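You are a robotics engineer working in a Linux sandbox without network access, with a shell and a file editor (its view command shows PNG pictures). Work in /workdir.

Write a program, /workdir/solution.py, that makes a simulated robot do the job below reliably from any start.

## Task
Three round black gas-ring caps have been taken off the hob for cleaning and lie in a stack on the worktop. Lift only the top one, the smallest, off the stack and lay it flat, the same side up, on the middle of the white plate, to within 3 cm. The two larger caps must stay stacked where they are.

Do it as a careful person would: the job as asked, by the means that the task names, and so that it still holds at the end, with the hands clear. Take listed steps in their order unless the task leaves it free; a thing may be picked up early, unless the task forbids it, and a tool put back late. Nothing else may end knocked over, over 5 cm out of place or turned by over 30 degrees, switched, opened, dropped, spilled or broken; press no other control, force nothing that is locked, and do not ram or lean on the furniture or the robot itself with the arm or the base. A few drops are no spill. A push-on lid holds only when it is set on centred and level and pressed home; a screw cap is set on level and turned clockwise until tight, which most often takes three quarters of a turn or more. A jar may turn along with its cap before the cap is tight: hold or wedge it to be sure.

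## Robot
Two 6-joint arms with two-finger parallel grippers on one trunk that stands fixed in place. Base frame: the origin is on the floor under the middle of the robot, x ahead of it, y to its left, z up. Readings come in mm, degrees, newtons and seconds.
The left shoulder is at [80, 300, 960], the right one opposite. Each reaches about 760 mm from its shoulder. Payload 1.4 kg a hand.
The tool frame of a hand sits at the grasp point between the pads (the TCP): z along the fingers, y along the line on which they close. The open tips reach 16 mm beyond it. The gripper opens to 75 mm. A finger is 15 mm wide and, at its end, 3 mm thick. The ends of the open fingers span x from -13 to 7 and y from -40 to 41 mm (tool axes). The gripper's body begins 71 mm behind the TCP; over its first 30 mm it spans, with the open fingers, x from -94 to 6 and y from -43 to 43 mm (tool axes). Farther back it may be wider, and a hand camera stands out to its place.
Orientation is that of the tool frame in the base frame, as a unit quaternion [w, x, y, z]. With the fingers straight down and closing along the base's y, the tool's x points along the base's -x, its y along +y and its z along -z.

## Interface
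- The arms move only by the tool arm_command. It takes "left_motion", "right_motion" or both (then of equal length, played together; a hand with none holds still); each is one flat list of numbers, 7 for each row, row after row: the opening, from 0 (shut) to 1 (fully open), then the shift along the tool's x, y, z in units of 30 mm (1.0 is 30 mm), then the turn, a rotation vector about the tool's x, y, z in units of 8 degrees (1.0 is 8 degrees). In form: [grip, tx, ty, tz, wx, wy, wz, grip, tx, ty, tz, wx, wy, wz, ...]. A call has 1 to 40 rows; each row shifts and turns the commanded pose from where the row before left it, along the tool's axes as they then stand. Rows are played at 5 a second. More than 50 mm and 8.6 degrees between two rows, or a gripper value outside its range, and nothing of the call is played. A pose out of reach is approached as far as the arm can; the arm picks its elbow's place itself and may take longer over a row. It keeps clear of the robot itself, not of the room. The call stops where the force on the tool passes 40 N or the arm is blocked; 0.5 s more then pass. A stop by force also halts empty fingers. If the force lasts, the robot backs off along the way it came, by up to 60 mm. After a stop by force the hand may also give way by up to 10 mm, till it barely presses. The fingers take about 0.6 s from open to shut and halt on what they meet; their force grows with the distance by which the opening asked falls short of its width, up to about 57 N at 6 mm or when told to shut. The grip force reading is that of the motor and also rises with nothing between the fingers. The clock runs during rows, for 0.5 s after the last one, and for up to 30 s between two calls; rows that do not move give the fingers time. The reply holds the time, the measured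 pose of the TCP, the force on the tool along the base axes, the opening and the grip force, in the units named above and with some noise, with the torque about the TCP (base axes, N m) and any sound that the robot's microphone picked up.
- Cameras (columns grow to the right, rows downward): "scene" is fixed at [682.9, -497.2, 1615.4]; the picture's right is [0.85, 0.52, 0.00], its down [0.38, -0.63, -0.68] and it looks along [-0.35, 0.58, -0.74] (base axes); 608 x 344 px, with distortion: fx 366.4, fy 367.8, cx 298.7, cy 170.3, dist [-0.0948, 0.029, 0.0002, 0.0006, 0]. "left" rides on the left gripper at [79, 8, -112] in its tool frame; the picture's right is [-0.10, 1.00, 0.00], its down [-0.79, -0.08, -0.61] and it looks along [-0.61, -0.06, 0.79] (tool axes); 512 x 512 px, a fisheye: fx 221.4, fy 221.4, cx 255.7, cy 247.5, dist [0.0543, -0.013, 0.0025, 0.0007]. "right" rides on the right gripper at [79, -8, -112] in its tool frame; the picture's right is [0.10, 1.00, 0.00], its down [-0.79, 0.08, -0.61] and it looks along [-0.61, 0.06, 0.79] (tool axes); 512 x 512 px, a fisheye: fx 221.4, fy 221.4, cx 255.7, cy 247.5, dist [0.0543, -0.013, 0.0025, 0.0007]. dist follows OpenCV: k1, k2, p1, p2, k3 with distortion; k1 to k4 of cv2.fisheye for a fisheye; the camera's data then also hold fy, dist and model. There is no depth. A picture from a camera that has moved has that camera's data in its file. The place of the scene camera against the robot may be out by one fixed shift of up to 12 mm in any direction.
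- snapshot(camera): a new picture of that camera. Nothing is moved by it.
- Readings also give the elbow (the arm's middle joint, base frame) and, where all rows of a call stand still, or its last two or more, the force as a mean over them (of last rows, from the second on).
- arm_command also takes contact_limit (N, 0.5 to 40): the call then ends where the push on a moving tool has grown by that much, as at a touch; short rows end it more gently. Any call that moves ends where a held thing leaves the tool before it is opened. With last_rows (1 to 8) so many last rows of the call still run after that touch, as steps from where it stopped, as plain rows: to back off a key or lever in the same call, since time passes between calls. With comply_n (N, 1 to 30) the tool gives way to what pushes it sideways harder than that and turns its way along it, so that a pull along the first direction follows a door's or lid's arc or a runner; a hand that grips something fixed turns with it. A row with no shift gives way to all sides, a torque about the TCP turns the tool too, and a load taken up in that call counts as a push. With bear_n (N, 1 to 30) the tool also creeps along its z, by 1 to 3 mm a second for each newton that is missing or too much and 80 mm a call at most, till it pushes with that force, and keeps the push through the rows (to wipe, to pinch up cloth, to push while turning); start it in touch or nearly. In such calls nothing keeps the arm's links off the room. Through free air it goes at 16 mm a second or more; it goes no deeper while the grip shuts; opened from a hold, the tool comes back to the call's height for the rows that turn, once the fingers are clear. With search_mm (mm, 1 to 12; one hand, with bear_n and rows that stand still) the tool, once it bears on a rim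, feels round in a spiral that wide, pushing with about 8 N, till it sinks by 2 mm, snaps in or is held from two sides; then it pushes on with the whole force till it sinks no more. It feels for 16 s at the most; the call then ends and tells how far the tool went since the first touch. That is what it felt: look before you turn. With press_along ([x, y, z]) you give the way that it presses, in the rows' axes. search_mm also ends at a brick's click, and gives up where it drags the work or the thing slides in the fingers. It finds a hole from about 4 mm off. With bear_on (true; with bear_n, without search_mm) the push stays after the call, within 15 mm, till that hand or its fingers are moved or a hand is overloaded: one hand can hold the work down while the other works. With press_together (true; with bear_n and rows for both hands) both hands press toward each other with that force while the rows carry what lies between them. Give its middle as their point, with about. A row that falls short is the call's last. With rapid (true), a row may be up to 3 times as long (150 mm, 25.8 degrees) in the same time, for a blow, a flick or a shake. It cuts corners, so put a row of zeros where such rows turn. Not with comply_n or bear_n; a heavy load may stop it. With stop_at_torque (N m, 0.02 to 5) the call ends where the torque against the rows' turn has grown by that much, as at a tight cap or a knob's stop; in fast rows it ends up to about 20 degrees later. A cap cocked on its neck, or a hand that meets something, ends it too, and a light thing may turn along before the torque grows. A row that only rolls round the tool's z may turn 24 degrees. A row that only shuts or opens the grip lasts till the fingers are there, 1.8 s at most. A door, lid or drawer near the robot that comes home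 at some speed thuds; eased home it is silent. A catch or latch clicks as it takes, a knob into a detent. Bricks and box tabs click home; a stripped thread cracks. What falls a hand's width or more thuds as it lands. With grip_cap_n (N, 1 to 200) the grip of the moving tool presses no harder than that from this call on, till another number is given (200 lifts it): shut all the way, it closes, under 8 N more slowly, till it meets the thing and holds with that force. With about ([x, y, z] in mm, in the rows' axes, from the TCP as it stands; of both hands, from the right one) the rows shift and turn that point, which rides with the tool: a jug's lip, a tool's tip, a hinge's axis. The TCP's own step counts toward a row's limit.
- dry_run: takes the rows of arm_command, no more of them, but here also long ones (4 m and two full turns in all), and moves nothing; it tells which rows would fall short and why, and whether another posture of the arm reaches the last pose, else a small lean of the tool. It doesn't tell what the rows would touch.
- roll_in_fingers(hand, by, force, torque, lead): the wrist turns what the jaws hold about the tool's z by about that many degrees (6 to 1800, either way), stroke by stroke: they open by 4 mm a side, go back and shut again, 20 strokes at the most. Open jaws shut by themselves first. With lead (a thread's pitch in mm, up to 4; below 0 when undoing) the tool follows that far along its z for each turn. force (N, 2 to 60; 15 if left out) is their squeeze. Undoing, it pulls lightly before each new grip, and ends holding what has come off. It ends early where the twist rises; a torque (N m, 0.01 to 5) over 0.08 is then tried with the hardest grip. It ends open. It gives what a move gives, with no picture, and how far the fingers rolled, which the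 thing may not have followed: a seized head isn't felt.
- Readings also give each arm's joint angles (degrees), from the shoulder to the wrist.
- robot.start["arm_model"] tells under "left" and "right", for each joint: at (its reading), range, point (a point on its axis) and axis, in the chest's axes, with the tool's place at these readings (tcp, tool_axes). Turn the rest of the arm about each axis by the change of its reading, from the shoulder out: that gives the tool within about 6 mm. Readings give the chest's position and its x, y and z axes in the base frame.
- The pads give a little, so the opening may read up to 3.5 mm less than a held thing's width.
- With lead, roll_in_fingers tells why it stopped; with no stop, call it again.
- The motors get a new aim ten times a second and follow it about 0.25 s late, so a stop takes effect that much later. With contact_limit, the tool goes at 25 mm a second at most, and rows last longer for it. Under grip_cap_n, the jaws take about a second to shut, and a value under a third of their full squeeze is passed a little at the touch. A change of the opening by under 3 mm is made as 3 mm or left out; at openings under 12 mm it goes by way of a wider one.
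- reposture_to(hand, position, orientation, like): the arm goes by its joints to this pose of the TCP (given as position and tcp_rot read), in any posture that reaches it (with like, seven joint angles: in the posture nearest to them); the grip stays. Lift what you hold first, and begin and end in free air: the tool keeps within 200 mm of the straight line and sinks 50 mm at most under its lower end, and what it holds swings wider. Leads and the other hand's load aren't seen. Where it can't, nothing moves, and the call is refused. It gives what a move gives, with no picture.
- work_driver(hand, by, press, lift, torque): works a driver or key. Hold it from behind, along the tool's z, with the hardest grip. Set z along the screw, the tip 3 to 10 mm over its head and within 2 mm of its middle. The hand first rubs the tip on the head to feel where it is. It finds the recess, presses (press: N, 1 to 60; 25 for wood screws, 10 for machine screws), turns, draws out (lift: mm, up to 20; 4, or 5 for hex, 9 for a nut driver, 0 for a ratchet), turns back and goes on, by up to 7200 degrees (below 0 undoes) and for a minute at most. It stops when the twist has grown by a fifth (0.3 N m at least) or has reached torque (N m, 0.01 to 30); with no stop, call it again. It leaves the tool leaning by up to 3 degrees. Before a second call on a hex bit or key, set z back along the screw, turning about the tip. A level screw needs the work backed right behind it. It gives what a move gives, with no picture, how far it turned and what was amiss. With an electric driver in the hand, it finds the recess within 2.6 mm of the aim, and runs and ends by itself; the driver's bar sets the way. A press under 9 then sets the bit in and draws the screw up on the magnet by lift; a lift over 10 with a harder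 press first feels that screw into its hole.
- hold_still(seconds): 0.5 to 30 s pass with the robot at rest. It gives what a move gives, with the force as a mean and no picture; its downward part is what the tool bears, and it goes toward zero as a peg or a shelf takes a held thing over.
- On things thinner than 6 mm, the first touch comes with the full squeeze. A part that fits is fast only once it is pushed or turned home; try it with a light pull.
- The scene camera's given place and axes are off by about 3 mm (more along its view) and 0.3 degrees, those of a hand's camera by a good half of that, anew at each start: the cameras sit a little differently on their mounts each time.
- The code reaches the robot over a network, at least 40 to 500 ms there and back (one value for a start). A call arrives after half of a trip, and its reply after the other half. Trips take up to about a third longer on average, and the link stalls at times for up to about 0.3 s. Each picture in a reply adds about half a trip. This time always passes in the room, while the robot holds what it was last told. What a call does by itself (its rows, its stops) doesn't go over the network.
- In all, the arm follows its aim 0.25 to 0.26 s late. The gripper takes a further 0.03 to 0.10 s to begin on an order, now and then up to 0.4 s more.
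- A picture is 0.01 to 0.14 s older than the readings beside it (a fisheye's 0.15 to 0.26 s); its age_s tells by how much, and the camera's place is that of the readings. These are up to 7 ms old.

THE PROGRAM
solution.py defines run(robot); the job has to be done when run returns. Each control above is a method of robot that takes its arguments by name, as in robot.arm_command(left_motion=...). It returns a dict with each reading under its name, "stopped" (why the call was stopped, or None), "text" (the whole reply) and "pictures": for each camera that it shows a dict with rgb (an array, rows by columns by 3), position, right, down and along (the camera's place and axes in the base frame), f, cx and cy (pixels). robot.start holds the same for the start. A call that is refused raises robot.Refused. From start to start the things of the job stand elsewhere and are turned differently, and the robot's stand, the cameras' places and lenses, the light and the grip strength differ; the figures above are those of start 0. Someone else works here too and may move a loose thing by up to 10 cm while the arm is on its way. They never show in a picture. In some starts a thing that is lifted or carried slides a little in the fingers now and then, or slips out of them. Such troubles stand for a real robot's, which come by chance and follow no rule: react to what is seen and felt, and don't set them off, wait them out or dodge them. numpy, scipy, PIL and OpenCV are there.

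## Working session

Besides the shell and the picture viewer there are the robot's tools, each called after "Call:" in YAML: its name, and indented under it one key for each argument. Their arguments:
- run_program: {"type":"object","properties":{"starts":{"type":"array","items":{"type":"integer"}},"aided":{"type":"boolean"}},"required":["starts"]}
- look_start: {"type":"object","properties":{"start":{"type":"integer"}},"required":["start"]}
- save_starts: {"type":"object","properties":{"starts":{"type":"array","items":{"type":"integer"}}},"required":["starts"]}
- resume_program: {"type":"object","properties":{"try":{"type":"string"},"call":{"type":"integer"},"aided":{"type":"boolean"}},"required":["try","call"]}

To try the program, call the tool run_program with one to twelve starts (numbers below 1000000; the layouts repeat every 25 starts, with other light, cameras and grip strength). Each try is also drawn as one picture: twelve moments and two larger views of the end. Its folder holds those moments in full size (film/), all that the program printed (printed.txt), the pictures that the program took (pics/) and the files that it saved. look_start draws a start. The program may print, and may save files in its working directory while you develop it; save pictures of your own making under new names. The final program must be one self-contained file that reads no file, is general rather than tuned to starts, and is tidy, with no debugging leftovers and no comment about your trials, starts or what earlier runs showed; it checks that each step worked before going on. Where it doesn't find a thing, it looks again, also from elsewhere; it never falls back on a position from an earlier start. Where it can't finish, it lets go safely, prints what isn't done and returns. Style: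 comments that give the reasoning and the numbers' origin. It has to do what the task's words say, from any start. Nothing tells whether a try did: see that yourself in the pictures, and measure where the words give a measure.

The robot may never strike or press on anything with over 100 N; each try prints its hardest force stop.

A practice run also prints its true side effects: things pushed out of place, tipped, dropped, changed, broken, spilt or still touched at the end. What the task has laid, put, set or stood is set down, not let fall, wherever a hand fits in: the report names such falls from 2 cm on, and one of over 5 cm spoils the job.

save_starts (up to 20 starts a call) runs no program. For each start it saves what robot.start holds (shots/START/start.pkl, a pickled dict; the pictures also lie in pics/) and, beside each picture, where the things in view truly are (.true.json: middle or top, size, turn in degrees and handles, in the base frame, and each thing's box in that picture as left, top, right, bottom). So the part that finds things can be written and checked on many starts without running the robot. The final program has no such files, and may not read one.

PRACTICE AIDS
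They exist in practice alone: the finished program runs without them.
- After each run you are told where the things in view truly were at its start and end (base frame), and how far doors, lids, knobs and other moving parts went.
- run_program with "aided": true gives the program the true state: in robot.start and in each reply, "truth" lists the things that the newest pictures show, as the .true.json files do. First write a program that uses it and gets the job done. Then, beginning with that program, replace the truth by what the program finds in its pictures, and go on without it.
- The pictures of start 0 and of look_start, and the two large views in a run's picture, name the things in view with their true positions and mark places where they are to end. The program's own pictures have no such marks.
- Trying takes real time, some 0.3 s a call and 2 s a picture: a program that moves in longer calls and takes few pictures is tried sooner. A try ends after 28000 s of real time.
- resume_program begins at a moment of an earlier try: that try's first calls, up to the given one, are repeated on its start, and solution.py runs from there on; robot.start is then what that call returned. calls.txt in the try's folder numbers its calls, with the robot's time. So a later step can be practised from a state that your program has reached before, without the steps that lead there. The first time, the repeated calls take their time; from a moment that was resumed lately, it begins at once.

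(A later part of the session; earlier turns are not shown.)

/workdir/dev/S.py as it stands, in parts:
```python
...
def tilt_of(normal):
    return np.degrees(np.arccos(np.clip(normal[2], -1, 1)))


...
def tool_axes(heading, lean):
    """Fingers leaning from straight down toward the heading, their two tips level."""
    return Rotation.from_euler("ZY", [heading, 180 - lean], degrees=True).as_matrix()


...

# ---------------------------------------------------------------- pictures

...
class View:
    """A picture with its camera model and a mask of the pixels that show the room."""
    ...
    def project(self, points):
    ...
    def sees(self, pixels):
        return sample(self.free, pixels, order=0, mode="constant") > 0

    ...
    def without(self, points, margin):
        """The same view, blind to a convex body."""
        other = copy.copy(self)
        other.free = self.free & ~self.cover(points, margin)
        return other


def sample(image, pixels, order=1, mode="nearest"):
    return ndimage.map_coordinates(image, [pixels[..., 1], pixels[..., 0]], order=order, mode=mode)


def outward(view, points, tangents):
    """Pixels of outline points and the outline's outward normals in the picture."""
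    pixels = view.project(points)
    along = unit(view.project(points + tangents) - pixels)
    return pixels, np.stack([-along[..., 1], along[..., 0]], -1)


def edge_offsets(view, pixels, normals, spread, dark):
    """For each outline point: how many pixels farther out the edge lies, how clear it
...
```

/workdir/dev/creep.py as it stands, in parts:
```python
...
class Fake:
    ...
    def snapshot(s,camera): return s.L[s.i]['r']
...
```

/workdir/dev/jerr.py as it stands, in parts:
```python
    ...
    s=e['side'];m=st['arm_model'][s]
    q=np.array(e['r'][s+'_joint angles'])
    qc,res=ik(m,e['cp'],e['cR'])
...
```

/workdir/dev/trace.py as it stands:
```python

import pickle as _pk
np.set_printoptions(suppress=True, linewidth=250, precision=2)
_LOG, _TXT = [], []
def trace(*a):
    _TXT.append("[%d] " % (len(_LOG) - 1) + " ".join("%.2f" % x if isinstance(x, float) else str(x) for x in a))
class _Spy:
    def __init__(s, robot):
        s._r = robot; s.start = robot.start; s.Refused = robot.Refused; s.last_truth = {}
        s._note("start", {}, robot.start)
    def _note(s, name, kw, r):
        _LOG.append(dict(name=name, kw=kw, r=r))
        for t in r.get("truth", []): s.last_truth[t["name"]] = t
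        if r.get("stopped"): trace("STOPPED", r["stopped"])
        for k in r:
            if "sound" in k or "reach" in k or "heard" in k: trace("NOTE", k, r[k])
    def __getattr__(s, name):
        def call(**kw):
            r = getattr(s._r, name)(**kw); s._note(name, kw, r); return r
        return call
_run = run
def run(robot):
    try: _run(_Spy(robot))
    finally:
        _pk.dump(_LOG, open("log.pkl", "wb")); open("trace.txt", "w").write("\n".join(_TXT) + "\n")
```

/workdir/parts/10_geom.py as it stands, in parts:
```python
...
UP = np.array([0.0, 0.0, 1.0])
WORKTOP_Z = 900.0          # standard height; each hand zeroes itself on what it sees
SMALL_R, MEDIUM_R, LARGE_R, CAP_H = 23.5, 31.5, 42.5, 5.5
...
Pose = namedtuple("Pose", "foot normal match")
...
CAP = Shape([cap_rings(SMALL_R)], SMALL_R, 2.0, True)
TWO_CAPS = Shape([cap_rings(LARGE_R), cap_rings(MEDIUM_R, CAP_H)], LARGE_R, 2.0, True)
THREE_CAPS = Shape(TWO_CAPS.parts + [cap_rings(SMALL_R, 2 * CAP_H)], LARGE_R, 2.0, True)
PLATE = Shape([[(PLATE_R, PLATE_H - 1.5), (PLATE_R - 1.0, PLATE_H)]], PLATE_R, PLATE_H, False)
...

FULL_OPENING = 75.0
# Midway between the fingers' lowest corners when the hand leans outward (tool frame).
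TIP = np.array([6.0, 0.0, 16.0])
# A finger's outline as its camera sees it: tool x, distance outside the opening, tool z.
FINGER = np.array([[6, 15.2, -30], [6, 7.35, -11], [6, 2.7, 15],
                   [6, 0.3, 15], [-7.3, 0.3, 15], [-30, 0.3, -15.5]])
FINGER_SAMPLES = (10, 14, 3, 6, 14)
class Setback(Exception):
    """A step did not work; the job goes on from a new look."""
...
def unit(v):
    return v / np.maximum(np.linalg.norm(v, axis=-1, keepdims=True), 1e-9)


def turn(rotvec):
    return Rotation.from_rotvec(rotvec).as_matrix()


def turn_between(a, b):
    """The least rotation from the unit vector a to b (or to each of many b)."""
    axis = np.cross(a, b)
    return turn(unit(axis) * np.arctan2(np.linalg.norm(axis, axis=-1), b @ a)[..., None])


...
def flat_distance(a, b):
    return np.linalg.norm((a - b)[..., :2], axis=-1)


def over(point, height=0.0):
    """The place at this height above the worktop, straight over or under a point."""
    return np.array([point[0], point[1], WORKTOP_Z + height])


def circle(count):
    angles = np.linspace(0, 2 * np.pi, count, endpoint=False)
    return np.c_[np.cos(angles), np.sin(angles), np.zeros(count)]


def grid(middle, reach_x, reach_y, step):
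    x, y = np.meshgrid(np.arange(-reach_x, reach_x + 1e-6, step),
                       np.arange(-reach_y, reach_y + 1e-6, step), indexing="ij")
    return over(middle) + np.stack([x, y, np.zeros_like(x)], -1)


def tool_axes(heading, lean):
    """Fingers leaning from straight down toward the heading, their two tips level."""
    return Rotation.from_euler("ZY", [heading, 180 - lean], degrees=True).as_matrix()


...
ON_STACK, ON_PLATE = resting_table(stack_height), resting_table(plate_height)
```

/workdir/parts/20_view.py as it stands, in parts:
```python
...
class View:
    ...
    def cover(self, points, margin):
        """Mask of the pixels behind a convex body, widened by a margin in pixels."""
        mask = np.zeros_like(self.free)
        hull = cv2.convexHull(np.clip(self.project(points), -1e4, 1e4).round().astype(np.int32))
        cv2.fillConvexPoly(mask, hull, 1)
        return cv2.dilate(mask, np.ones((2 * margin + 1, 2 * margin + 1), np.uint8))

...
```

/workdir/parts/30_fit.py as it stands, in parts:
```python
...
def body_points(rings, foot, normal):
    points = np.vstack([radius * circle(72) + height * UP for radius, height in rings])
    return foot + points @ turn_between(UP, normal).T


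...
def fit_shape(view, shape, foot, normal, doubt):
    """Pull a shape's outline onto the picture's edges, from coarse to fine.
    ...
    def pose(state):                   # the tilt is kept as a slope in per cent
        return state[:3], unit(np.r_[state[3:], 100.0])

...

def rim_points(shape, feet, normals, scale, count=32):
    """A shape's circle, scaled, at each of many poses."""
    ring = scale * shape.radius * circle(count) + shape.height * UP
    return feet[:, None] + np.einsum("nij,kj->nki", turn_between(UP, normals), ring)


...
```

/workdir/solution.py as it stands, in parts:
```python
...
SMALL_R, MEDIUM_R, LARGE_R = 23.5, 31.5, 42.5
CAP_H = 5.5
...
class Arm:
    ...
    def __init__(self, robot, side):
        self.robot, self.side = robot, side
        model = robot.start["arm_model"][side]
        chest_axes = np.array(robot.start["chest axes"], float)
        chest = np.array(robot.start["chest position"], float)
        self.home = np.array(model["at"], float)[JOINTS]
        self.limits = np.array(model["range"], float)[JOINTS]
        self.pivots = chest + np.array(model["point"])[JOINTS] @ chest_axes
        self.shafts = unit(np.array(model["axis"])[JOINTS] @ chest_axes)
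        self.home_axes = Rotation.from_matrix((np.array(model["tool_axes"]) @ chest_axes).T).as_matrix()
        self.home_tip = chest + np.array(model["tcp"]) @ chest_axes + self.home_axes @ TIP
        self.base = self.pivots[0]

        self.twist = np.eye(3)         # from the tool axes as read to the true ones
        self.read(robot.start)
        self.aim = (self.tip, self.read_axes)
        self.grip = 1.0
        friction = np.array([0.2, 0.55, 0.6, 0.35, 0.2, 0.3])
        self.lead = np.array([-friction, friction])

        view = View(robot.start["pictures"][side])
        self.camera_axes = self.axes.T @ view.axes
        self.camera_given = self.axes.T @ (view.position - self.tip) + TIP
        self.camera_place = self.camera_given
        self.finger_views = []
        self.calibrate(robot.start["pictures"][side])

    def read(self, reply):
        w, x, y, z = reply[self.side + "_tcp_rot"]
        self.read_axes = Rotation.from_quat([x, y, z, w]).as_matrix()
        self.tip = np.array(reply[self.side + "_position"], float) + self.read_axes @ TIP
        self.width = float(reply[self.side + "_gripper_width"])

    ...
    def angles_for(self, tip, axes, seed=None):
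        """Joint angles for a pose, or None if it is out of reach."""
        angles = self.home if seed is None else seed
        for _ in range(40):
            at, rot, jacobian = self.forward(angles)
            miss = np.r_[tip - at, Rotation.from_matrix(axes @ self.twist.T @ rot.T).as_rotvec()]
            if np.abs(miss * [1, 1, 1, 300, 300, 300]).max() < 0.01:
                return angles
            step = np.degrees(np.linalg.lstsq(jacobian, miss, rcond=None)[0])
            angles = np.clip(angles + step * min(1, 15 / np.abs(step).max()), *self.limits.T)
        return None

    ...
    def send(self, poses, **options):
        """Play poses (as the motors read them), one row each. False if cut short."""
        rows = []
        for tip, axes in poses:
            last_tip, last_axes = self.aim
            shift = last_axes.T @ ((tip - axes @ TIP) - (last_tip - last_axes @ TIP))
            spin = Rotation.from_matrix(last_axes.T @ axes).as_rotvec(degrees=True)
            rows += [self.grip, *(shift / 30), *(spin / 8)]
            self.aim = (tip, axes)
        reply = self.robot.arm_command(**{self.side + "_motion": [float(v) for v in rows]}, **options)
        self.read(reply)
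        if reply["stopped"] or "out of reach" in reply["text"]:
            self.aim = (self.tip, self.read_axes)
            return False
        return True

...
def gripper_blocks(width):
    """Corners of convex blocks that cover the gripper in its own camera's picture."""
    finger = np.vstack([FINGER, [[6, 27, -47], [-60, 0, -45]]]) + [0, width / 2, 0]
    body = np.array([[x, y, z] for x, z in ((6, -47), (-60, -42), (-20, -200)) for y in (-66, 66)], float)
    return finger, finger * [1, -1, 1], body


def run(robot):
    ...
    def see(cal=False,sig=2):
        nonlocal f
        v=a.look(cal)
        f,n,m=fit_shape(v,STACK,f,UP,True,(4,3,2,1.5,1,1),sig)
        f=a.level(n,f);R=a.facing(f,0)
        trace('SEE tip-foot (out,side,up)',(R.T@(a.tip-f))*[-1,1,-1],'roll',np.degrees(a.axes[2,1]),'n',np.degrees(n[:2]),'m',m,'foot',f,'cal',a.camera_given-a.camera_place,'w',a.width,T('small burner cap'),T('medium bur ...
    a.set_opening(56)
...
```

```bash
cd /workdir && cp solution.py dev/old_solution.py && cat > parts/50_arm.py <<'E'
# ---------------------------------------------------------------- the arms

JOINTS = [0, 1, 3, 4, 5, 6]            # the third of the seven readings is no joint
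SHOULDER, ELBOW = 1, 2
# How far each joint trails its order; refined from move to move.
FRICTION = np.array([0.2, 0.6, 0.7, 0.35, 0.25, 0.3])
# The links bend unseen by the motors: mm of droop for each mm of reach beyond 400.
DROOP = 0.05
CUBE = np.array([[x, y, z] for x in (-1, 1) for y in (-1, 1) for z in (-1, 1)], float)


def finger_outline(width):
    """Points and tangents along both fingers' edges, in the tool frame."""
    points, tangents = [], []
    for side in (1, -1):
        corners = (FINGER + [0, width / 2, 0]) * [1, side, 1]
        for a, b, count in zip(corners, corners[1:], FINGER_SAMPLES):
            points += [a + (b - a) * (i + 0.5) / count for i in range(count)]
            tangents += [side * unit(b - a)] * count
    return np.array(points), np.array(tangents)


def gripper_blocks(width):
    """Corners of convex blocks that cover the gripper in its own camera's picture."""
    finger = np.vstack([FINGER, [[6, 27, -47], [-60, 0, -45]]]) + [0, width / 2, 0]
    body = np.array([[x, y, z] for x, z in ((6, -47), (-60, -42), (-20, -200)) for y in (-66, 66)], float)
    return finger, finger * [1, -1, 1], body


class Arm:
    """One arm. A pose is the place of TIP and the tool's axes, both corrected by what
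    the hand's camera has shown of the true level and of the worktop's height."""

    def __init__(self, robot, side):
        self.robot, self.side = robot, side
        model = robot.start["arm_model"][side]
        chest_axes = np.array(robot.start["chest axes"], float)
        chest = np.array(robot.start["chest position"], float)
        self.home = np.array(model["at"], float)[JOINTS]
        self.limits = np.array(model["range"], float)[JOINTS] + [2, -2]
        self.pivots = chest + np.array(model["point"])[JOINTS] @ chest_axes
        self.shafts = unit(np.array(model["axis"])[JOINTS] @ chest_axes)
        self.home_axes = Rotation.from_matrix((np.array(model["tool_axes"]) @ chest_axes).T).as_matrix()
        self.home_tip = chest + np.array(model["tcp"]) @ chest_axes + self.home_axes @ TIP
        self.base = self.pivots[0]

        self.twist = np.eye(3)         # from the tool's axes as read to the true ones
        self.sunk = 0.0                # how much lower than read it is, besides the droop
        self.lead = np.array([-FRICTION, FRICTION])    # for turning back and forth
        self.grip = 1.0
        self.read(robot.start)
        self.aim = (self.read_tip, self.read_axes)     # rows count from the last order
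        self.ordered = self.angles

        view = View(robot.start["pictures"][side])
        self.camera_axes = self.read_axes.T @ view.axes
        self.camera_given = self.read_axes.T @ (view.position - self.read_tip) + TIP
        self.camera_place = self.camera_given
        self.finger_views = []
        self.calibrate(view)

    # -- where it is

    def read(self, reply):
        w, x, y, z = reply[self.side + "_tcp_rot"]
        self.read_axes = Rotation.from_quat([x, y, z, w]).as_matrix()
        self.read_tip = np.array(reply[self.side + "_position"], float) + self.read_axes @ TIP
        self.width = float(reply[self.side + "_gripper_width"])
        # The model is a few mm out, so take the angles at which it gives the pose read.
        given = np.array(reply[self.side + "_joint angles"], float)[JOINTS]
        exact = self.angles_for(self.tip, self.axes, given)
        self.angles = given if exact is None else exact

    def sag(self, point):
        return (self.sunk + DROOP * (flat_distance(point, self.base) - 400)) * UP

    @property
    def tip(self):
        return self.read_tip - self.sag(self.read_tip)

    @property
    def axes(self):
        return self.read_axes @ self.twist

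    @property
    def holds(self):
        return self.grip == 0 and self.width > SMALL_R

    # -- where it can go

    def forward(self, angles):
        """Tip and tool axes as they would read, and the joints' pivots and shafts."""
        rot, shift, pivots, shafts = np.eye(3), np.zeros(3), [], []
        turns = turn(self.shafts * np.radians(angles - self.home)[:, None])
        for pivot, shaft, joint in zip(self.pivots, self.shafts, turns):
            pivots.append(rot @ pivot + shift)
            shafts.append(rot @ shaft)
            shift, rot = shift + rot @ (pivot - joint @ pivot), rot @ joint
        return rot @ self.home_tip + shift, rot @ self.home_axes, np.array(pivots), np.array(shafts)

    def angles_for(self, tip, axes, angles):
        """Joint angles for a pose by Newton's method, or None if it is out of reach."""
        tip, axes = tip + self.sag(tip), axes @ self.twist.T
        for _ in range(20):
            at, rot, pivots, shafts = self.forward(angles)
            miss = np.r_[tip - at, Rotation.from_matrix(axes @ rot.T).as_rotvec()]
            if np.abs(miss[:3]).max() < 0.01 and np.abs(miss[3:]).max() < 1e-4:
                return angles
            jacobian = np.c_[np.cross(shafts, at - pivots), shafts].T
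            step = np.degrees(np.linalg.lstsq(jacobian, miss, rcond=None)[0])
            angles = np.clip(angles + step * min(1, 20 / np.abs(step).max()), *self.limits.T)
        return None

    def reaches(self, tip, axes, bend):
        angles = self.angles_for(tip, axes, self.home)
        return angles is not None and angles[ELBOW] >= bend

    def heading(self, point):
        return np.degrees(np.arctan2(point[1] - self.base[1], point[0] - self.base[0]))

    def within_reach(self, point, axes):
        """The point, drawn in toward the shoulder till the elbow keeps a bend of 22
        degrees: about 10 mm short of full stretch, more than the model's error."""
        inward = unit(over(self.base) - over(point))
        if self.reaches(point, axes, 22):
            return point
        too_little, enough = 0.0, max(flat_distance(point, self.base) - 350, 0.0)
        while enough - too_little > 2:
            pull = (too_little + enough) / 2
            if self.reaches(point + pull * inward, axes, 22):
                enough = pull
            else:
                too_little = pull
        return point + enough * inward

    # -- moving

    def send(self, poses):
        """Play poses (as the motors read them), one row each."""
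        for first in range(0, len(poses), 40):
            rows = []
            for tip, axes in poses[first:first + 40]:
                last_tip, last_axes = self.aim
                shift = last_axes.T @ ((tip - axes @ TIP) - (last_tip - last_axes @ TIP))
                spin = Rotation.from_matrix(last_axes.T @ axes).as_rotvec(degrees=True)
                rows += [float(v) for v in (self.grip, *(shift / 30), *(spin / 8))]
                self.aim = (tip, axes)
            reply = self.robot.arm_command(**{self.side + "_motion": rows}, grip_cap_n=GRIP_N)
            self.read(reply)
            if reply["stopped"] or "out of reach" in reply["text"]:
                self.aim, self.ordered = (self.read_tip, self.read_axes), self.angles
                raise Setback(reply["stopped"] or "a pose was out of reach")

    def play(self, path):
        self.ordered = path[-1]
        self.send([self.forward(angles)[:2] for angles in path])

    def move(self, *legs):
        """Go along straight legs (tip, axes, top speed in mm/s), easing in and out."""
        path, tip, axes = [self.angles], self.tip, self.axes
        for new_tip, new_axes, speed in legs:
            spin = Rotation.from_matrix(new_axes @ axes.T).as_rotvec()
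            seconds = max(np.linalg.norm(new_tip - tip) / speed, np.degrees(np.linalg.norm(spin)) / 28)
            count = max(2, int(np.ceil(5 * seconds * np.pi / 2)))
            for share in 0.5 - 0.5 * np.cos(np.linspace(0, np.pi, count + 1)[1:]):
                path.append(self.angles_for(tip + share * (new_tip - tip), turn(share * spin) @ axes, path[-1]))
                if path[-1] is None:
                    raise Setback("the way leads out of reach")
            tip, axes = new_tip, new_axes
        # Each joint is led by its friction in the way that it is turning. The last row
        # takes most of the lead off, or the joint would creep on.
        path, rows = np.array(path), np.arange(len(path) - 1)
        drive = np.clip((path[np.minimum(rows + 2, len(rows))] - path[np.maximum(rows - 2, 0)]) / 0.12, -1, 1)
        middle, half = self.lead.mean(axis=0), (self.lead[1] - self.lead[0]) / 2
        led = path[1:] + middle + half * drive
        self.play([*led, led[-1], path[-1] + middle + 0.3 * half * drive[-1]])
        short = np.clip(path[-1] - self.angles, -0.5, 0.5)
        self.lead += 0.5 * short * [drive[-1] == -1, drive[-1] == 1]
        self.lead = np.clip(self.lead, [-2 * FRICTION, 0 * FRICTION], [0 * FRICTION, 2 * FRICTION])
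        trace("move", self.side, tip, "err", self.tip - tip, "short", short, "lead", self.lead[:, 1:4].ravel(), "elbow", self.angles[2]) #DEV

    def touch(self, expected, spare):
        """Lower the hand till it stays behind its order; False if it met nothing.

        Only the shoulder turns, so no other joint's friction spoils the aim, and the
        soft arm presses with about a newton, far less than the force reading can tell.
        """
        angles = self.ordered.copy()
        angles[SHOULDER] = self.angles[SHOULDER] + self.lead[1, SHOULDER]
        per_mm = np.eye(6)[SHOULDER] * np.degrees(1 / flat_distance(self.tip, self.forward(angles)[2][SHOULDER]))
        expected = max(expected, 0.0)
        self.play([angles + depth * per_mm for depth in np.linspace(0, expected, 2 + int(expected / 3))])
        for depth in expected + np.arange(2.5, spare + 0.1, 2.5):
            before = self.tip[2]
            self.play([angles + depth * per_mm])
            trace("touch", expected, depth, "z", before, self.tip[2]) #DEV
            if before - self.tip[2] < 1.0:
                return True
        return False

    def set_opening(self, width):
        self.grip = width / FULL_OPENING
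        self.send([self.aim] * (3 if width else 6))    # a capped grip needs a second to settle

    # -- its camera

    def calibrate(self, view):
        """Find where the camera truly sits, from the fingers' outline in all views so far."""
        view = copy.copy(view)
        view.axes = self.camera_axes
        self.finger_views.append((view, self.width))
        for spread in (4, 3, 2, 1.5, 1):
            weight, pull = np.eye(3) / 4, (self.camera_given - self.camera_place) / 4    # given to 2 mm
            for view, width in self.finger_views:
                view.position = self.camera_place
                points, tangents = finger_outline(width)
                pixels, normals = outward(view, points, tangents)
                offsets, clear, _ = edge_offsets(view, pixels, normals, spread, dark=True)
                slopes = np.array([((view.project(points - step) - pixels) * normals).sum(axis=1) / 0.1
                                   for step in 0.1 * np.eye(3)]).T
                clear = clear / (1 + (2 * offsets / spread) ** 2)
                weight += slopes.T @ (slopes * clear[:, None])
                pull += slopes.T @ (clear * offsets)
            self.camera_place = self.camera_place + np.linalg.solve(weight, pull)

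    def look(self, calibrate=False):
        view = View(self.robot.snapshot(camera=self.side)["pictures"][self.side])
        if calibrate:
            self.calibrate(view)
        view.position, view.axes = self.camera_place, self.camera_axes
        for block in gripper_blocks(self.width):
            view = view.without(block, 2)
        return self.mount(view)

    def mount(self, view):
        view.position = self.tip + self.axes @ (self.camera_place - TIP)
        view.axes = self.axes @ self.camera_axes
        return view

    def level(self, view, pose):
        """Correct hand and view so that this thing stands flat on the worktop; gives where."""
        fix = turn_between(pose.normal, UP)
        foot = self.tip + fix @ (pose.foot - self.tip)
        self.twist = self.read_axes.T @ fix @ self.axes
        self.sunk += foot[2] - WORKTOP_Z
        self.mount(view)
        trace("level", self.side, "tilt", np.degrees(pose.normal[:2]), "foot", foot, "m", float(pose.match), "sunk", self.sunk, "r", flat_distance(self.tip, self.base), "tip-foot", self.tip - over(foot)) #DEV
        return over(foot)

    def hide_in(self, view):
        """The view, blind to this arm, whose links are about 80 mm thick."""
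        joints = [*self.forward(self.angles)[2], self.tip - 50 * self.axes[:, 2]]
        for a, b in zip(joints, joints[1:]):
            view = view.without(np.vstack([a + 35 * CUBE, b + 35 * CUBE]), 0)
        return view


E
cat > parts/40_cap.py <<'E'
# ---------------------------------------------------------------- finding the small cap

def resting_poses(places, middle, table):
    """Feet and normals that the small cap would have at these places near a round thing."""
    index = np.minimum(flat_distance(places, middle).round().astype(int), len(table[0]) - 1)
    height, tilt = (column[index][..., None] for column in table)
    return places + height * UP, np.cos(tilt) * UP + np.sin(tilt) * unit(places - middle)


def find_loose_cap(view, places, stack, plate, doubt):
    """The small cap on the worktop or the plate, or leaning on plate or stack."""
    for rings in TWO_CAPS.parts:
        view = view.without(body_points(rings, stack, UP), 1)
    found = []
    for middle, table in ((stack, ON_STACK), (plate, ON_PLATE)):
        feet, normals = resting_poses(places, middle, table)
        found.append(find_shape(view, CAP, feet, doubt, normals))
    return best_of([pose for pose in found if pose and flat_distance(pose.foot, stack) > LARGE_R])


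def find_cap_on_stack(view, stack):
    """Black on black, only the near rim shows: a lit edge with a dark band under it."""
    feet, normals = (a.reshape(-1, 3) for a in resting_poses(grid(stack, 54, 54, 1.0), stack, ON_STACK))
    near = circle(48)[circle(48) @ unit(over(view.position) - stack) > -0.1]
    lit, dark = (view.project(ring_points(feet, normals, radius * near + height * UP))
                 for radius, height in ((SMALL_R - 1.0, 3.5), (SMALL_R + 0.8, 0.3)))
    seen = view.sees(lit) & view.sees(dark)
    steps = np.tanh((sample(view.tone, lit) - sample(view.tone, dark)) / 0.2)
    scores = (steps * seen).sum(axis=1) / np.maximum(seen.sum(axis=1), 0.8 * len(near))
    # The middle of the peak is steadier than its top.
    peak = (flat_distance(feet, feet[scores.argmax()]) < 4) * np.maximum(scores - 0.8 * scores.max(), 1e-9)
    find_cap_on_stack.last = (scores.max(), scores[flat_distance(feet, feet[scores.argmax()]) > 7].max()) #DEV
    return Pose(peak @ feet / peak.sum(), unit(peak @ normals), scores.max())


E
python - <<'E'
import re
p='parts/30_fit.py'; s=open(p).read()
a=s.index('def rim_points'); 
s=s[:a]+'''def ring_points(feet, normals, ring):
    """A ring of points, given in a thing's own frame, at each of many poses."""
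    return feet[:, None] + ring @ np.swapaxes(turn_between(UP, normals), 1, 2)


def rim_pixels(view, shape, feet, normals, scale):
    return view.project(ring_points(feet, normals, scale * shape.radius * circle(32) + shape.height * UP))


def best_of(poses):
    return max(poses, key=lambda pose: pose.match, default=None)


def looks_right(view, shape, pose):
    """Caps and plate are plain inside, and darker or lighter than the ground round them."""
    def tones(scales):
        pixels = np.vstack([rim_pixels(view, shape, pose.foot[None], pose.normal[None], s) for s in scales])
        return sample(view.tone, pixels), sample(view.warmth, pixels), view.sees(pixels)

    (inside, warm_in, seen), (around, warm_out, seen_around) = tones([0.2, 0.4, 0.6, 0.8]), tones([1.25, 1.45])
    looks_right.last = None #DEV
    if pose.match < 0.5 or seen.mean() < 0.4 or seen_around.mean() < 0.25:
        return False
    lighter = np.median(inside[seen]) - np.percentile(around[seen_around], 65 if shape.dark else 25)
    rough = np.percentile(np.abs(inside - np.roll(inside, 1, axis=1))[seen], 70)
    looks_right.last = (lighter, rough, np.median(np.abs(around - np.roll(around, 1, axis=1))[seen_around]), np.median(warm_out[seen_around]) - np.median(warm_in[seen]), seen.mean()) #DEV
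    return (lighter < -0.12 and rough < 0.12) if shape.dark else (lighter > 0.1 and rough < 0.04)


def find_shape(view, shape, places, doubt, normals=UP):
    """The best fit of a shape among a grid of places, or None if none is convincing.

    doubt tells how far the places may be out, in height and in tilt.
    """
    feet, normals = places.reshape(-1, 3), np.broadcast_to(normals, places.shape).reshape(-1, 3)
    # Doubt about height and tilt is doubt about how large the thing looks.
    slack = min(0.3, 4 / shape.radius + 0.02 * doubt[1] + 0.5 * doubt[0] / max(view.position[2] - WORKTOP_Z, 1))
    inner, outer = (rim_pixels(view, shape, feet, normals, 1 + s) for s in (-slack, slack))
    tones = sample(view.tone, inner)
    steps = ((sample(view.tone, outer) - tones) * (1 if shape.dark else -1)
             + sample(view.warmth, outer) - sample(view.warmth, inner))
    scores = (np.tanh(steps / 0.25) * (view.sees(inner) & view.sees(outer))).mean(axis=1)
    scores -= 2 * np.median(np.abs(tones - np.roll(tones, 1, axis=1)), axis=1)
    highest = ndimage.maximum_filter(scores.reshape(places.shape[:-1]), 5).ravel()
    peaks = sorted(np.flatnonzero((scores == highest) & (scores > 0.25)), key=lambda i: -scores[i])
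    fits = [fit_shape(view, shape, feet[i], normals[i], (slack * shape.radius, *doubt)) for i in peaks[:5]]
    find_shape.last = [(p, looks_right(view, shape, p), looks_right.last) for p in fits] #DEV
    return best_of([pose for pose in fits if looks_right(view, shape, pose)])


'''
open(p,'w').write(s)
p='parts/10_geom.py'; s=open(p).read()
s=s.replace("FULL_OPENING = 75.0\n","FULL_OPENING = 75.0\nGRIP_N = 15                # ample for the cap; a hard squeeze would shoot it out sideways\n")
open(p,'w').write(s)
E
cat > dev/mk.sh <<'E'
#!/bin/bash
# builds dev/S.py (library) and solution.py (dev or final)
cd /workdir
{ cat parts/*.py; printf '\ndef trace(*a): pass\n'; } > dev/S.py
if [ "$1" = final ]; then cat parts/*.py | grep -v '#DEV$' > solution.py
else cat parts/*.py "$@" dev/trace.py > solution.py; fi
python -m py_compile solution.py && rm -rf __pycache__
E
chmod +x dev/mk.sh; dev/mk.sh
cat > dev/scene_test.py <<'E'
import sys; sys.path.insert(0,'dev')
import pickle,json,time,glob
from S import *
np.set_printoptions(suppress=True,linewidth=200,precision=2)
class Fake:
    def __init__(s,st): s.start=st
ss=sorted(int(p.split('/')[1]) for p in glob.glob('shots/*'))
D={}
for s in ss:
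    st=pickle.load(open(f'shots/{s}/start.pkl','rb'));T={}
    for k in (s,s%25,s%25+25):
      for c in ('left','right','scene'):
        for t in json.load(open(f'shots/{k}/pics/000_{c}.true.json'))['things']: T[t['name']]=np.array(t['centre'])
    v=View(st['pictures']['scene'])
    for side in ('left','right'): v=Arm(Fake(st),side).hide_in(v)
    D[s]=v,T
for name,shape,step in (('large burner cap',THREE_CAPS,5),('side plate',PLATE,6)):
  good=[];bad=[];t0=time.time()
  for s in ss:
    v,T=D[s]
    p=find_shape(v,shape,grid([540,0],180,560,step),(8,.5))
    if p is None or flat_distance(p.foot,T[name])>35: print(s,name,'MISS' if p is None else ('WRONG',p),[(round(q.match,2),np.array(l)) for q,ok,l in find_shape.last if flat_distance(q.foot,T[name])<35])
    else: good+=[(flat_distance(p.foot,T[name]),p.foot[2],p.match,*l) for q,ok,l in find_shape.last if q is p]
    bad+=[(q.match,s,*q.foot[:2],*l) for q,ok,l in find_shape.last if ok and flat_distance(q.foot,T[name])>35]
  print(name,len(good),len(ss),'t',(time.time()-t0)/len(ss));print(np.percentile(good,[0,10,50,90,100],axis=0));print(np.array(sorted(bad)[::-1][:5]))
E
python dev/scene_test.py
```

```text
9 large burner cap ('WRONG', Pose(foot=array([ 383.67, -290.82,  899.99]), normal=array([ 0., -0.,  1.]), match=np.float64(0.7505149990946721))) [(np.float64(0.56), array([-0.71,  0.09,  0.05,  0.17,  1.  ]))]
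19 large burner cap ('WRONG', Pose(foot=array([ 467.16, -127.15,  899.5 ]), normal=array([ 0., -0.,  1.]), match=np.float64(0.684311378263892))) []
45 large burner cap MISS [(np.float64(0.78), array(None, dtype=object))]
large burner cap 57 60 t 0.18469942410786946
[[  1.25 897.38   0.59  -0.76   0.01   0.02   0.12   0.68]
 [  3.58 897.97   0.84  -0.66   0.01   0.03   0.18   1.  ]
 [ 10.8  899.33   0.97  -0.58   0.02   0.04   0.24   1.  ]
 [ 20.22 901.93   0.98  -0.44   0.06   0.06   0.29   1.  ]
 [ 30.83 903.96   0.98  -0.17   0.1    0.07   0.32   1.  ]]
[[   0.78   34.    374.95 -292.41   -0.91    0.05    0.12    0.06    0.95]
 [   0.75    9.    383.67 -290.82   -1.04    0.05    0.11    0.04    0.91]
 [   0.74   35.    505.17 -461.82   -0.96    0.02    0.04    0.05    0.51]
 [   0.69   35.    518.61 -505.6    -0.46    0.05    0.02    0.12    0.76]
 [   0.68   19.    467.16 -127.15   -0.87    0.03    0.08   -0.21    1.  ]]
54 side plate MISS []
side plate 59 60 t 0.11999958753585815
[[  1.45 898.98   0.52   0.4    0.     0.01   0.02   0.42]
 [  3.79 902.78   0.66   0.54   0.     0.04   0.12   0.89]
 [  6.85 908.05   0.97   0.72   0.01   0.06   0.23   1.  ]
 [ 14.85 914.35   0.99   0.96   0.01   0.07   0.34   1.  ]
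 [ 20.07 917.96   0.99   1.27   0.02   0.1    0.39   1.  ]]
[]
```

```bash
cd /workdir && python - <<'E'
p='parts/30_fit.py'; s=open(p).read()
a=s.index('def looks_right'); b=s.index('def find_shape')
s=s[:a]+'''def looks_right(view, shape, pose):
    """Caps and plate are plain inside. The plate is lighter than the ground round it; a
    cap is darker, and unlike a shadow it lies on browner ground or on plain white."""
    def patch(scales):
        pixels = np.vstack([rim_pixels(view, shape, pose.foot[None], pose.normal[None], s) for s in scales])
        tone, seen = sample(view.tone, pixels), view.sees(pixels)
        return tone[seen], np.abs(tone - np.roll(tone, 1, axis=1))[seen], sample(view.warmth, pixels)[seen]

    tone, grain, warmth = patch([0.2, 0.4, 0.6, 0.8])
    ground_tone, ground_grain, ground_warmth = patch([1.25, 1.45])
    looks_right.last = None #DEV
    if pose.match < 0.5 or len(tone) < 50 or len(ground_tone) < 16:
        return False
    looks_right.last = (np.median(tone) - np.percentile(ground_tone, 65 if shape.dark else 25), np.percentile(grain, 70), np.median(ground_grain), np.median(ground_warmth) - np.median(warmth), len(tone) / 128) #DEV
    if not shape.dark:
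        return np.median(tone) > np.percentile(ground_tone, 25) + 0.1 and np.percentile(grain, 70) < 0.05
    darker = np.percentile(ground_tone, 65) - np.median(tone)
    on_worktop = darker > 0.05 and np.median(ground_warmth) > np.median(warmth) + 0.09
    on_plate = darker > 0.5 and np.median(ground_grain) < 0.025
    return np.percentile(grain, 70) < 0.12 and (on_worktop or on_plate)


'''+s[b:]
s=s.replace("return max(poses, key","return max(filter(None, poses), key")
open(p,'w').write(s)

p='parts/50_arm.py'; s=open(p).read()
a=s.index('    def within_reach'); b=s.index('    # -- moving')
s=s[:a]+'''    def radius(self, point):
        return flat_distance(point, self.base)

    def drawn_in(self, point, by):
        return point + by * unit(over(self.base) - over(point))

    def reach(self, lean, height):
        """How far out the hand gets at this height over the worktop while the elbow keeps
        a bend of 22 degrees: 10 mm short of full stretch, more than the model's error."""
        near, far = 400.0, 720.0
        while far - near > 2:
            radius = (near + far) / 2
            if self.reaches(over(self.base, height) + [radius, 0, 0], tool_axes(0, lean), 22):
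                near = radius
            else:
                far = radius
        return near

'''+s[b:]
s=s.replace("DROOP * (flat_distance(point, self.base) - 400)","DROOP * (self.radius(point) - 400)")
s=s.replace('''            view = view.without(block, 2)
        return self.mount(view)
''','''            view = view.without(block, 2)
        self.mount(view)
        return view.without(body_points(CAP.parts[0], self.tip - UP, UP), 6) if self.holds else view
''').replace('''        view.axes = self.axes @ self.camera_axes
        return view
''','''        view.axes = self.axes @ self.camera_axes
''')
open(p,'w').write(s)
E
dev/mk.sh; python dev/scene_test.py | head -14
cat > dev/onstack.py <<'E'
import sys; sys.path.insert(0,'dev')
import pickle,time
from S import *
np.set_printoptions(suppress=True,linewidth=200,precision=2)
class Fake:
    def __init__(s,L): s.L=L;s.start=L[0]['r'];s.i=0
    def snapshot(s,camera): return s.L[s.i]['r']
for run,side,ii in (('005_start0','left',(3,6,8,10,12)),('005_start3','left',(3,6,8,10,12)),('006_start4','right',(3,6,8,10,12,64,66,77,79,91))):
    L=pickle.load(open(f'runs/{run}/log.pkl','rb'));F=Fake(L);a=Arm(F,side);f=None
    for i in ii:
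        F.i=i;a.read(L[i-1]['r']);v=a.look(i<9)
        T={t['name']:np.array(t['centre']) for t in L[i]['r']['truth']}
        t0=time.time()
        p=best_of(find_shape(v,sh,grid(T['large burner cap'],140,140,5),(15,4)) for sh in (THREE_CAPS,TWO_CAPS)) if f is None or i>70 else fit_shape(v,THREE_CAPS,f,UP,(5,3,2))
        f=a.level(v,p); t1=time.time()
        c=find_cap_on_stack(v,f); R=tool_axes(a.heading(f),0);t2=time.time()
        l=find_loose_cap(v,grid(f,120,170,3),f,over(T.get('side plate',f+300)),(3,4))
        print(run,i,'m %.2f'%p.match,'off',(R.T@(c.foot-f))*[-1,1,-1],np.array(find_cap_on_stack.last),'true',(R.T@(T['small burner cap']-T['large burner cap']))*[-1,1,-1],'loose',l and ((R.T@(l.foot-f))*[-1,1,-1],round(float(tilt_of(l.normal)),1),round(float(l.match),2)),np.diff([t0,t1,t2,time.time()]))
E
python dev/onstack.py
```

```text
19 large burner cap MISS []
45 large burner cap MISS [(np.float64(0.78), array(None, dtype=object))]
large burner cap 58 60 t 0.17986890474955242
[[  0.53 897.38   0.56  -0.76   0.01   0.02   0.12   0.68]
 [  3.27 897.98   0.82  -0.67   0.01   0.03   0.18   1.  ]
 [ 10.5  899.36   0.97  -0.59   0.03   0.04   0.24   1.  ]
 [ 20.18 901.93   0.98  -0.44   0.07   0.06   0.28   1.  ]
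 [ 30.83 903.96   0.98  -0.17   0.1    0.07   0.32   1.  ]]
[[   0.69   35.    518.61 -505.6    -0.46    0.05    0.02    0.12    0.76]
 [   0.63   40.    516.43 -490.7    -0.84    0.01    0.02   -0.04    0.42]
 [   0.58   52.    358.33  292.75   -0.96    0.04    0.08    0.1     0.8 ]
 [   0.55    2.    361.14 -389.77   -0.52    0.04    0.06    0.23    1.  ]
 [   0.53   24.    354.39 -200.31   -0.55    0.02    0.06    0.26    0.48]]
54 side plate MISS []
005_start0 3 m 0.94 off [ 1.25 -2.64 11.  ] [0.83 0.71] true [ 0.  0. 11.] loose None [0.19 0.07 0.27]
005_start0 6 m 0.90 off [ 0.78 -1.65 11.  ] [0.89 0.73] true [ 0. -0. 11.] loose None [0.02 0.06 0.26]
005_start0 8 m 0.91 off [16.28 41.68  6.93] [0.86 0.84] true [ 0.  0. 11.] loose None [0.02 0.06 0.27]
005_start0 10 m 0.91 off [17.11 41.48  6.91] [0.9  0.88] true [ 0.  0. 11.] loose None [0.02 0.06 0.28]
005_start0 12 m 0.91 off [13.52 31.06  9.65] [0.92 0.9 ] true [ 0.  0. 11.] loose None [0.02 0.06 0.28]
005_start3 3 m 0.96 off [ 0.91 -1.88 11.  ] [0.84 0.78] true [ 0.  0. 11.] loose None [0.09 0.06 0.23]
005_start3 6 m 0.93 off [ 0.83 -1.71 11.  ] [0.95 0.77] true [ 0.  0. 11.] loose None [0.02 0.06 0.18]
005_start3 8 m 0.93 off [ 0.98 -2.61 11.  ] [0.95 0.92] true [ 0.  0. 11.] loose None [0.02 0.06 0.21]
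005_start3 10 m 0.92 off [51.42 -2.07  5.88] [0.98 0.96] true [ 0.  0. 11.] loose None [0.02 0.06 0.23]
005_start3 12 m 0.93 off [51.48 -1.89  5.85] [1.   0.99] true [ 0.  0. 11.] loose None [0.02 0.06 0.24]
006_start4 3 m 0.96 off [ 0.39 -1.83 11.  ] [0.69 0.66] true [ 0.  0. 11.] loose None [0.09 0.06 0.24]
006_start4 6 m 0.95 off [ 0.08 -1.34 11.  ] [0.77 0.72] true [ 0.  0. 11.] loose None [0.02 0.06 0.17]
006_start4 8 m 0.95 off [-0.01 -1.35 11.  ] [0.78 0.73] true [ 0.  0. 11.] loose None [0.02 0.06 0.16]
006_start4 10 m 0.94 off [33.15 -1.34  9.87] [0.77 0.75] true [ 0.  0. 11.] loose None [0.02 0.06 0.17]
006_start4 12 m 0.94 off [-0.08 -1.42 11.  ] [0.75 0.73] true [ 0.  0. 11.] loose None [0.02 0.06 0.17]
006_start4 64 m 0.81 off [33.11 -1.58  9.88] [0.8  0.76] true [ -3.   -22.65  11.  ] loose None [0.02 0.06 0.2 ]
006_start4 66 m 0.83 off [ 54.35 -11.81   3.53] [0.81 0.8 ] true [ -3.05 -22.64  11.  ] loose None [0.02 0.06 0.18]
006_start4 77 m 0.58 off [ 40.88 -32.48   5.84] [0.71 0.68] true [ -4.   -54.42   3.  ] loose (array([  3.54, -52.64,   0.4 ]), 5.6, 0.92) [0.16 0.06 0.26]
006_start4 79 m 0.62 off [41.12 -6.13  7.56] [0.75 0.69] true [ -3.55 -54.45   3.  ] loose (array([  5.65, -50.07,   0.24]), 5.0, 0.92) [0.28 0.06 0.25]
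006_start4 91 m 0.61 off [ 29.34 -30.52   7.4 ] [0.8  0.76] true [ -4.98 -54.33   3.  ] loose (array([ -2.63, -51.17,   0.93]), 3.6, 0.87) [0.16 0.06 0.21]
```

```bash
cd /workdir && python - <<'E'
p='parts/40_cap.py'; s=open(p).read()
a=s.index('def find_cap_on_stack')
s=s[:a]+'''def find_cap_on_stack(view, stack):
    """Black on black, only the near rim shows: a lit edge with a dark band under it."""
    feet, normals = (a.reshape(-1, 3) for a in resting_poses(grid(stack, 54, 54, 1.0), stack, ON_STACK))
    near = circle(48)[circle(48) @ unit(over(view.position) - stack) > -0.2]
    lit, dark = (view.project(ring_points(feet, normals, radius * near + height * UP))
                 for radius, height in ((SMALL_R - 1.0, 3.5), (SMALL_R + 0.8, 0.3)))
    seen = view.sees(lit) & view.sees(dark)
    steps = np.tanh((sample(view.tone, lit) - sample(view.tone, dark)) / 0.15)
    scores = (steps * seen).sum(axis=1) / np.maximum(seen.sum(axis=1), 0.8 * len(near))

    # No worktop may show where the cap would be.
    black, brown = (np.median(sample(view.warmth, view.project(stack + radius * circle(48))))
                    for radius in (MEDIUM_R, 1.7 * LARGE_R))
    top = sample(view.warmth, rim_pixels(view, CAP, feet, normals, 0.8))
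    scores -= 2 * np.clip((top - black) / max(brown - black, 0.1) - 0.3, 0, 0.7).mean(axis=1)

    # The middle of the peak is steadier than its top.
    peak = (flat_distance(feet, feet[scores.argmax()]) < 4) * np.maximum(scores - 0.8 * scores.max(), 1e-9)
    find_cap_on_stack.last = (scores.max(), scores[flat_distance(feet, feet[scores.argmax()]) > 7].max()) #DEV
    return Pose(peak @ feet / peak.sum(), unit(peak @ normals), scores.max())


'''
open(p,'w').write(s)
E
dev/mk.sh; sed -i "s/(3,6,8,10,12)),('005_start3','left',(3,6,8,10,12))/(3,6,8,10,12,36)),('005_start3','left',(3,6,8,10,12,36))/" dev/onstack.py; python dev/onstack.py | cut -c1-110
```

```text
005_start0 3 m 0.94 off [ 1.22 -2.61 11.  ] [0.85 0.48] true [ 0.  0. 11.] loose None [0.19 0.11 0.25]
005_start0 6 m 0.90 off [ 0.77 -1.65 11.  ] [0.92 0.53] true [ 0. -0. 11.] loose None [0.02 0.09 0.26]
005_start0 8 m 0.91 off [ 0.46 -1.82 11.  ] [0.76 0.54] true [ 0.  0. 11.] loose None [0.02 0.09 0.27]
005_start0 10 m 0.91 off [ 0.23 -1.46 11.  ] [0.74 0.54] true [ 0.  0. 11.] loose None [0.02 0.09 0.28]
005_start0 12 m 0.91 off [ 0.27 -1.53 11.  ] [0.73 0.49] true [ 0.  0. 11.] loose None [0.02 0.11 0.29]
005_start0 36 m 0.80 off [-8.87 -4.52 11.  ] [0.57 0.52] true [-2.1   0.78 40.  ] loose None [0.02 0.09 0.26]
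005_start3 3 m 0.96 off [ 1.04 -2.04 11.  ] [0.88 0.45] true [ 0.  0. 11.] loose None [0.09 0.09 0.23]
005_start3 6 m 0.93 off [ 0.82 -1.85 11.  ] [0.97 0.53] true [ 0.  0. 11.] loose None [0.02 0.09 0.18]
005_start3 8 m 0.93 off [ 1.92 -3.32 11.  ] [0.8  0.63] true [ 0.  0. 11.] loose None [0.02 0.09 0.2 ]
005_start3 10 m 0.92 off [ 2.6  -3.45 11.  ] [0.76 0.7 ] true [ 0.  0. 11.] loose None [0.02 0.09 0.22]
005_start3 12 m 0.93 off [51.41 -6.53  5.72] [0.73 0.69] true [ 0.  0. 11.] loose None [0.02 0.09 0.23]
005_start3 36 m 0.74 off [-17.55  -4.28  11.  ] [0.69 0.51] true [-2.86 -1.34 41.  ] loose None [0.02 0.09 0.2
006_start4 3 m 0.96 off [ 0.4  -1.69 11.  ] [0.75 0.39] true [ 0.  0. 11.] loose None [0.09 0.09 0.24]
006_start4 6 m 0.95 off [ 0.08 -1.26 11.  ] [0.81 0.4 ] true [ 0.  0. 11.] loose None [0.02 0.09 0.16]
006_start4 8 m 0.95 off [ 0.02 -1.32 11.  ] [0.81 0.41] true [ 0.  0. 11.] loose None [0.02 0.09 0.16]
006_start4 10 m 0.94 off [-0.02 -1.39 11.  ] [0.79 0.43] true [ 0.  0. 11.] loose None [0.02 0.09 0.16]
006_start4 12 m 0.94 off [-0.02 -1.38 11.  ] [0.78 0.4 ] true [ 0.  0. 11.] loose None [0.02 0.09 0.16]
006_start4 64 m 0.81 off [ -2.03 -25.38  11.  ] [0.6  0.43] true [ -3.   -22.65  11.  ] loose None [0.02 0.09 
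006_start4 66 m 0.83 off [ -2.44 -25.55  11.  ] [0.6  0.43] true [ -3.05 -22.64  11.  ] loose None [0.02 0.09 
006_start4 77 m 0.58 off [-15.95   7.16  11.  ] [0.6  0.39] true [ -4.   -54.42   3.  ] loose (array([  3.54, 
006_start4 79 m 0.62 off [-16.97   4.62  11.  ] [0.67 0.27] true [ -3.55 -54.45   3.  ] loose (array([  5.65, 
006_start4 91 m 0.61 off [-21.44   7.7   11.  ] [0.73 0.59] true [ -4.98 -54.33   3.  ] loose (array([ -2.63, 
```

```bash
cd /workdir && python - <<'E'
p='parts/40_cap.py'; s=open(p).read()
s=s.replace('''    seen = view.sees(lit) & view.sees(dark)
''','''    seen = view.sees(lit) & view.sees(dark)
    for radius, base in ((LARGE_R, 0.0), (MEDIUM_R, CAP_H)):    # the larger caps' own dark bands
        low, high = (view.cover(body_points([ring], stack, UP), 0)
                     for ring in ((radius + 2.5, base), (radius - 0.5, base + 3)))
        seen &= sample(low & ~high, dark, order=0) == 0
''')
open(p,'w').write(s)
E
dev/mk.sh; python dev/onstack.py | cut -c1-90
```

```text
005_start0 3 m 0.94 off [ 1.22 -2.61 11.  ] [0.85 0.34] true [ 0.  0. 11.] loose None [0.1
005_start0 6 m 0.90 off [ 0.77 -1.65 11.  ] [0.92 0.36] true [ 0. -0. 11.] loose None [0.0
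005_start0 8 m 0.91 off [ 0.46 -1.82 11.  ] [0.76 0.27] true [ 0.  0. 11.] loose None [0.0
005_start0 10 m 0.91 off [ 0.23 -1.46 11.  ] [0.74 0.31] true [ 0.  0. 11.] loose None [0.
005_start0 12 m 0.91 off [ 0.27 -1.53 11.  ] [0.73 0.16] true [ 0.  0. 11.] loose None [0.
005_start0 36 m 0.80 off [-8.15 -3.79 11.  ] [0.42 0.38] true [-2.1   0.78 40.  ] loose No
005_start3 3 m 0.96 off [ 1.04 -2.04 11.  ] [0.88 0.45] true [ 0.  0. 11.] loose None [0.0
005_start3 6 m 0.93 off [ 0.82 -1.85 11.  ] [0.97 0.54] true [ 0.  0. 11.] loose None [0.0
005_start3 8 m 0.93 off [ 1.92 -3.32 11.  ] [0.8  0.63] true [ 0.  0. 11.] loose None [0.0
005_start3 10 m 0.92 off [ 2.6  -3.45 11.  ] [0.76 0.7 ] true [ 0.  0. 11.] loose None [0.
005_start3 12 m 0.93 off [51.41 -6.53  5.72] [0.73 0.69] true [ 0.  0. 11.] loose None [0.
005_start3 36 m 0.74 off [-18.15  -4.77  11.  ] [0.38 0.34] true [-2.86 -1.34 41.  ] loose
006_start4 3 m 0.96 off [ 0.4  -1.69 11.  ] [0.75 0.25] true [ 0.  0. 11.] loose None [0.0
006_start4 6 m 0.95 off [ 0.08 -1.26 11.  ] [0.81 0.14] true [ 0.  0. 11.] loose None [0.0
006_start4 8 m 0.95 off [ 0.02 -1.32 11.  ] [0.81 0.15] true [ 0.  0. 11.] loose None [0.0
006_start4 10 m 0.94 off [-0.02 -1.39 11.  ] [0.79 0.18] true [ 0.  0. 11.] loose None [0.
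006_start4 12 m 0.94 off [-0.02 -1.38 11.  ] [0.78 0.16] true [ 0.  0. 11.] loose None [0.
006_start4 64 m 0.81 off [ -2.26 -25.31  11.  ] [0.6  0.42] true [ -3.   -22.65  11.  ] lo
006_start4 66 m 0.83 off [ -2.55 -25.53  11.  ] [0.62 0.4 ] true [ -3.05 -22.64  11.  ] lo
006_start4 77 m 0.58 off [-16.11   7.31  11.  ] [0.56 0.33] true [ -4.   -54.42   3.  ] lo
006_start4 79 m 0.62 off [-16.82   4.75  11.  ] [0.63 0.25] true [ -3.55 -54.45   3.  ] lo
006_start4 91 m 0.61 off [-21.61   7.69  11.  ] [0.7  0.54] true [ -4.98 -54.33   3.  ] lo
```

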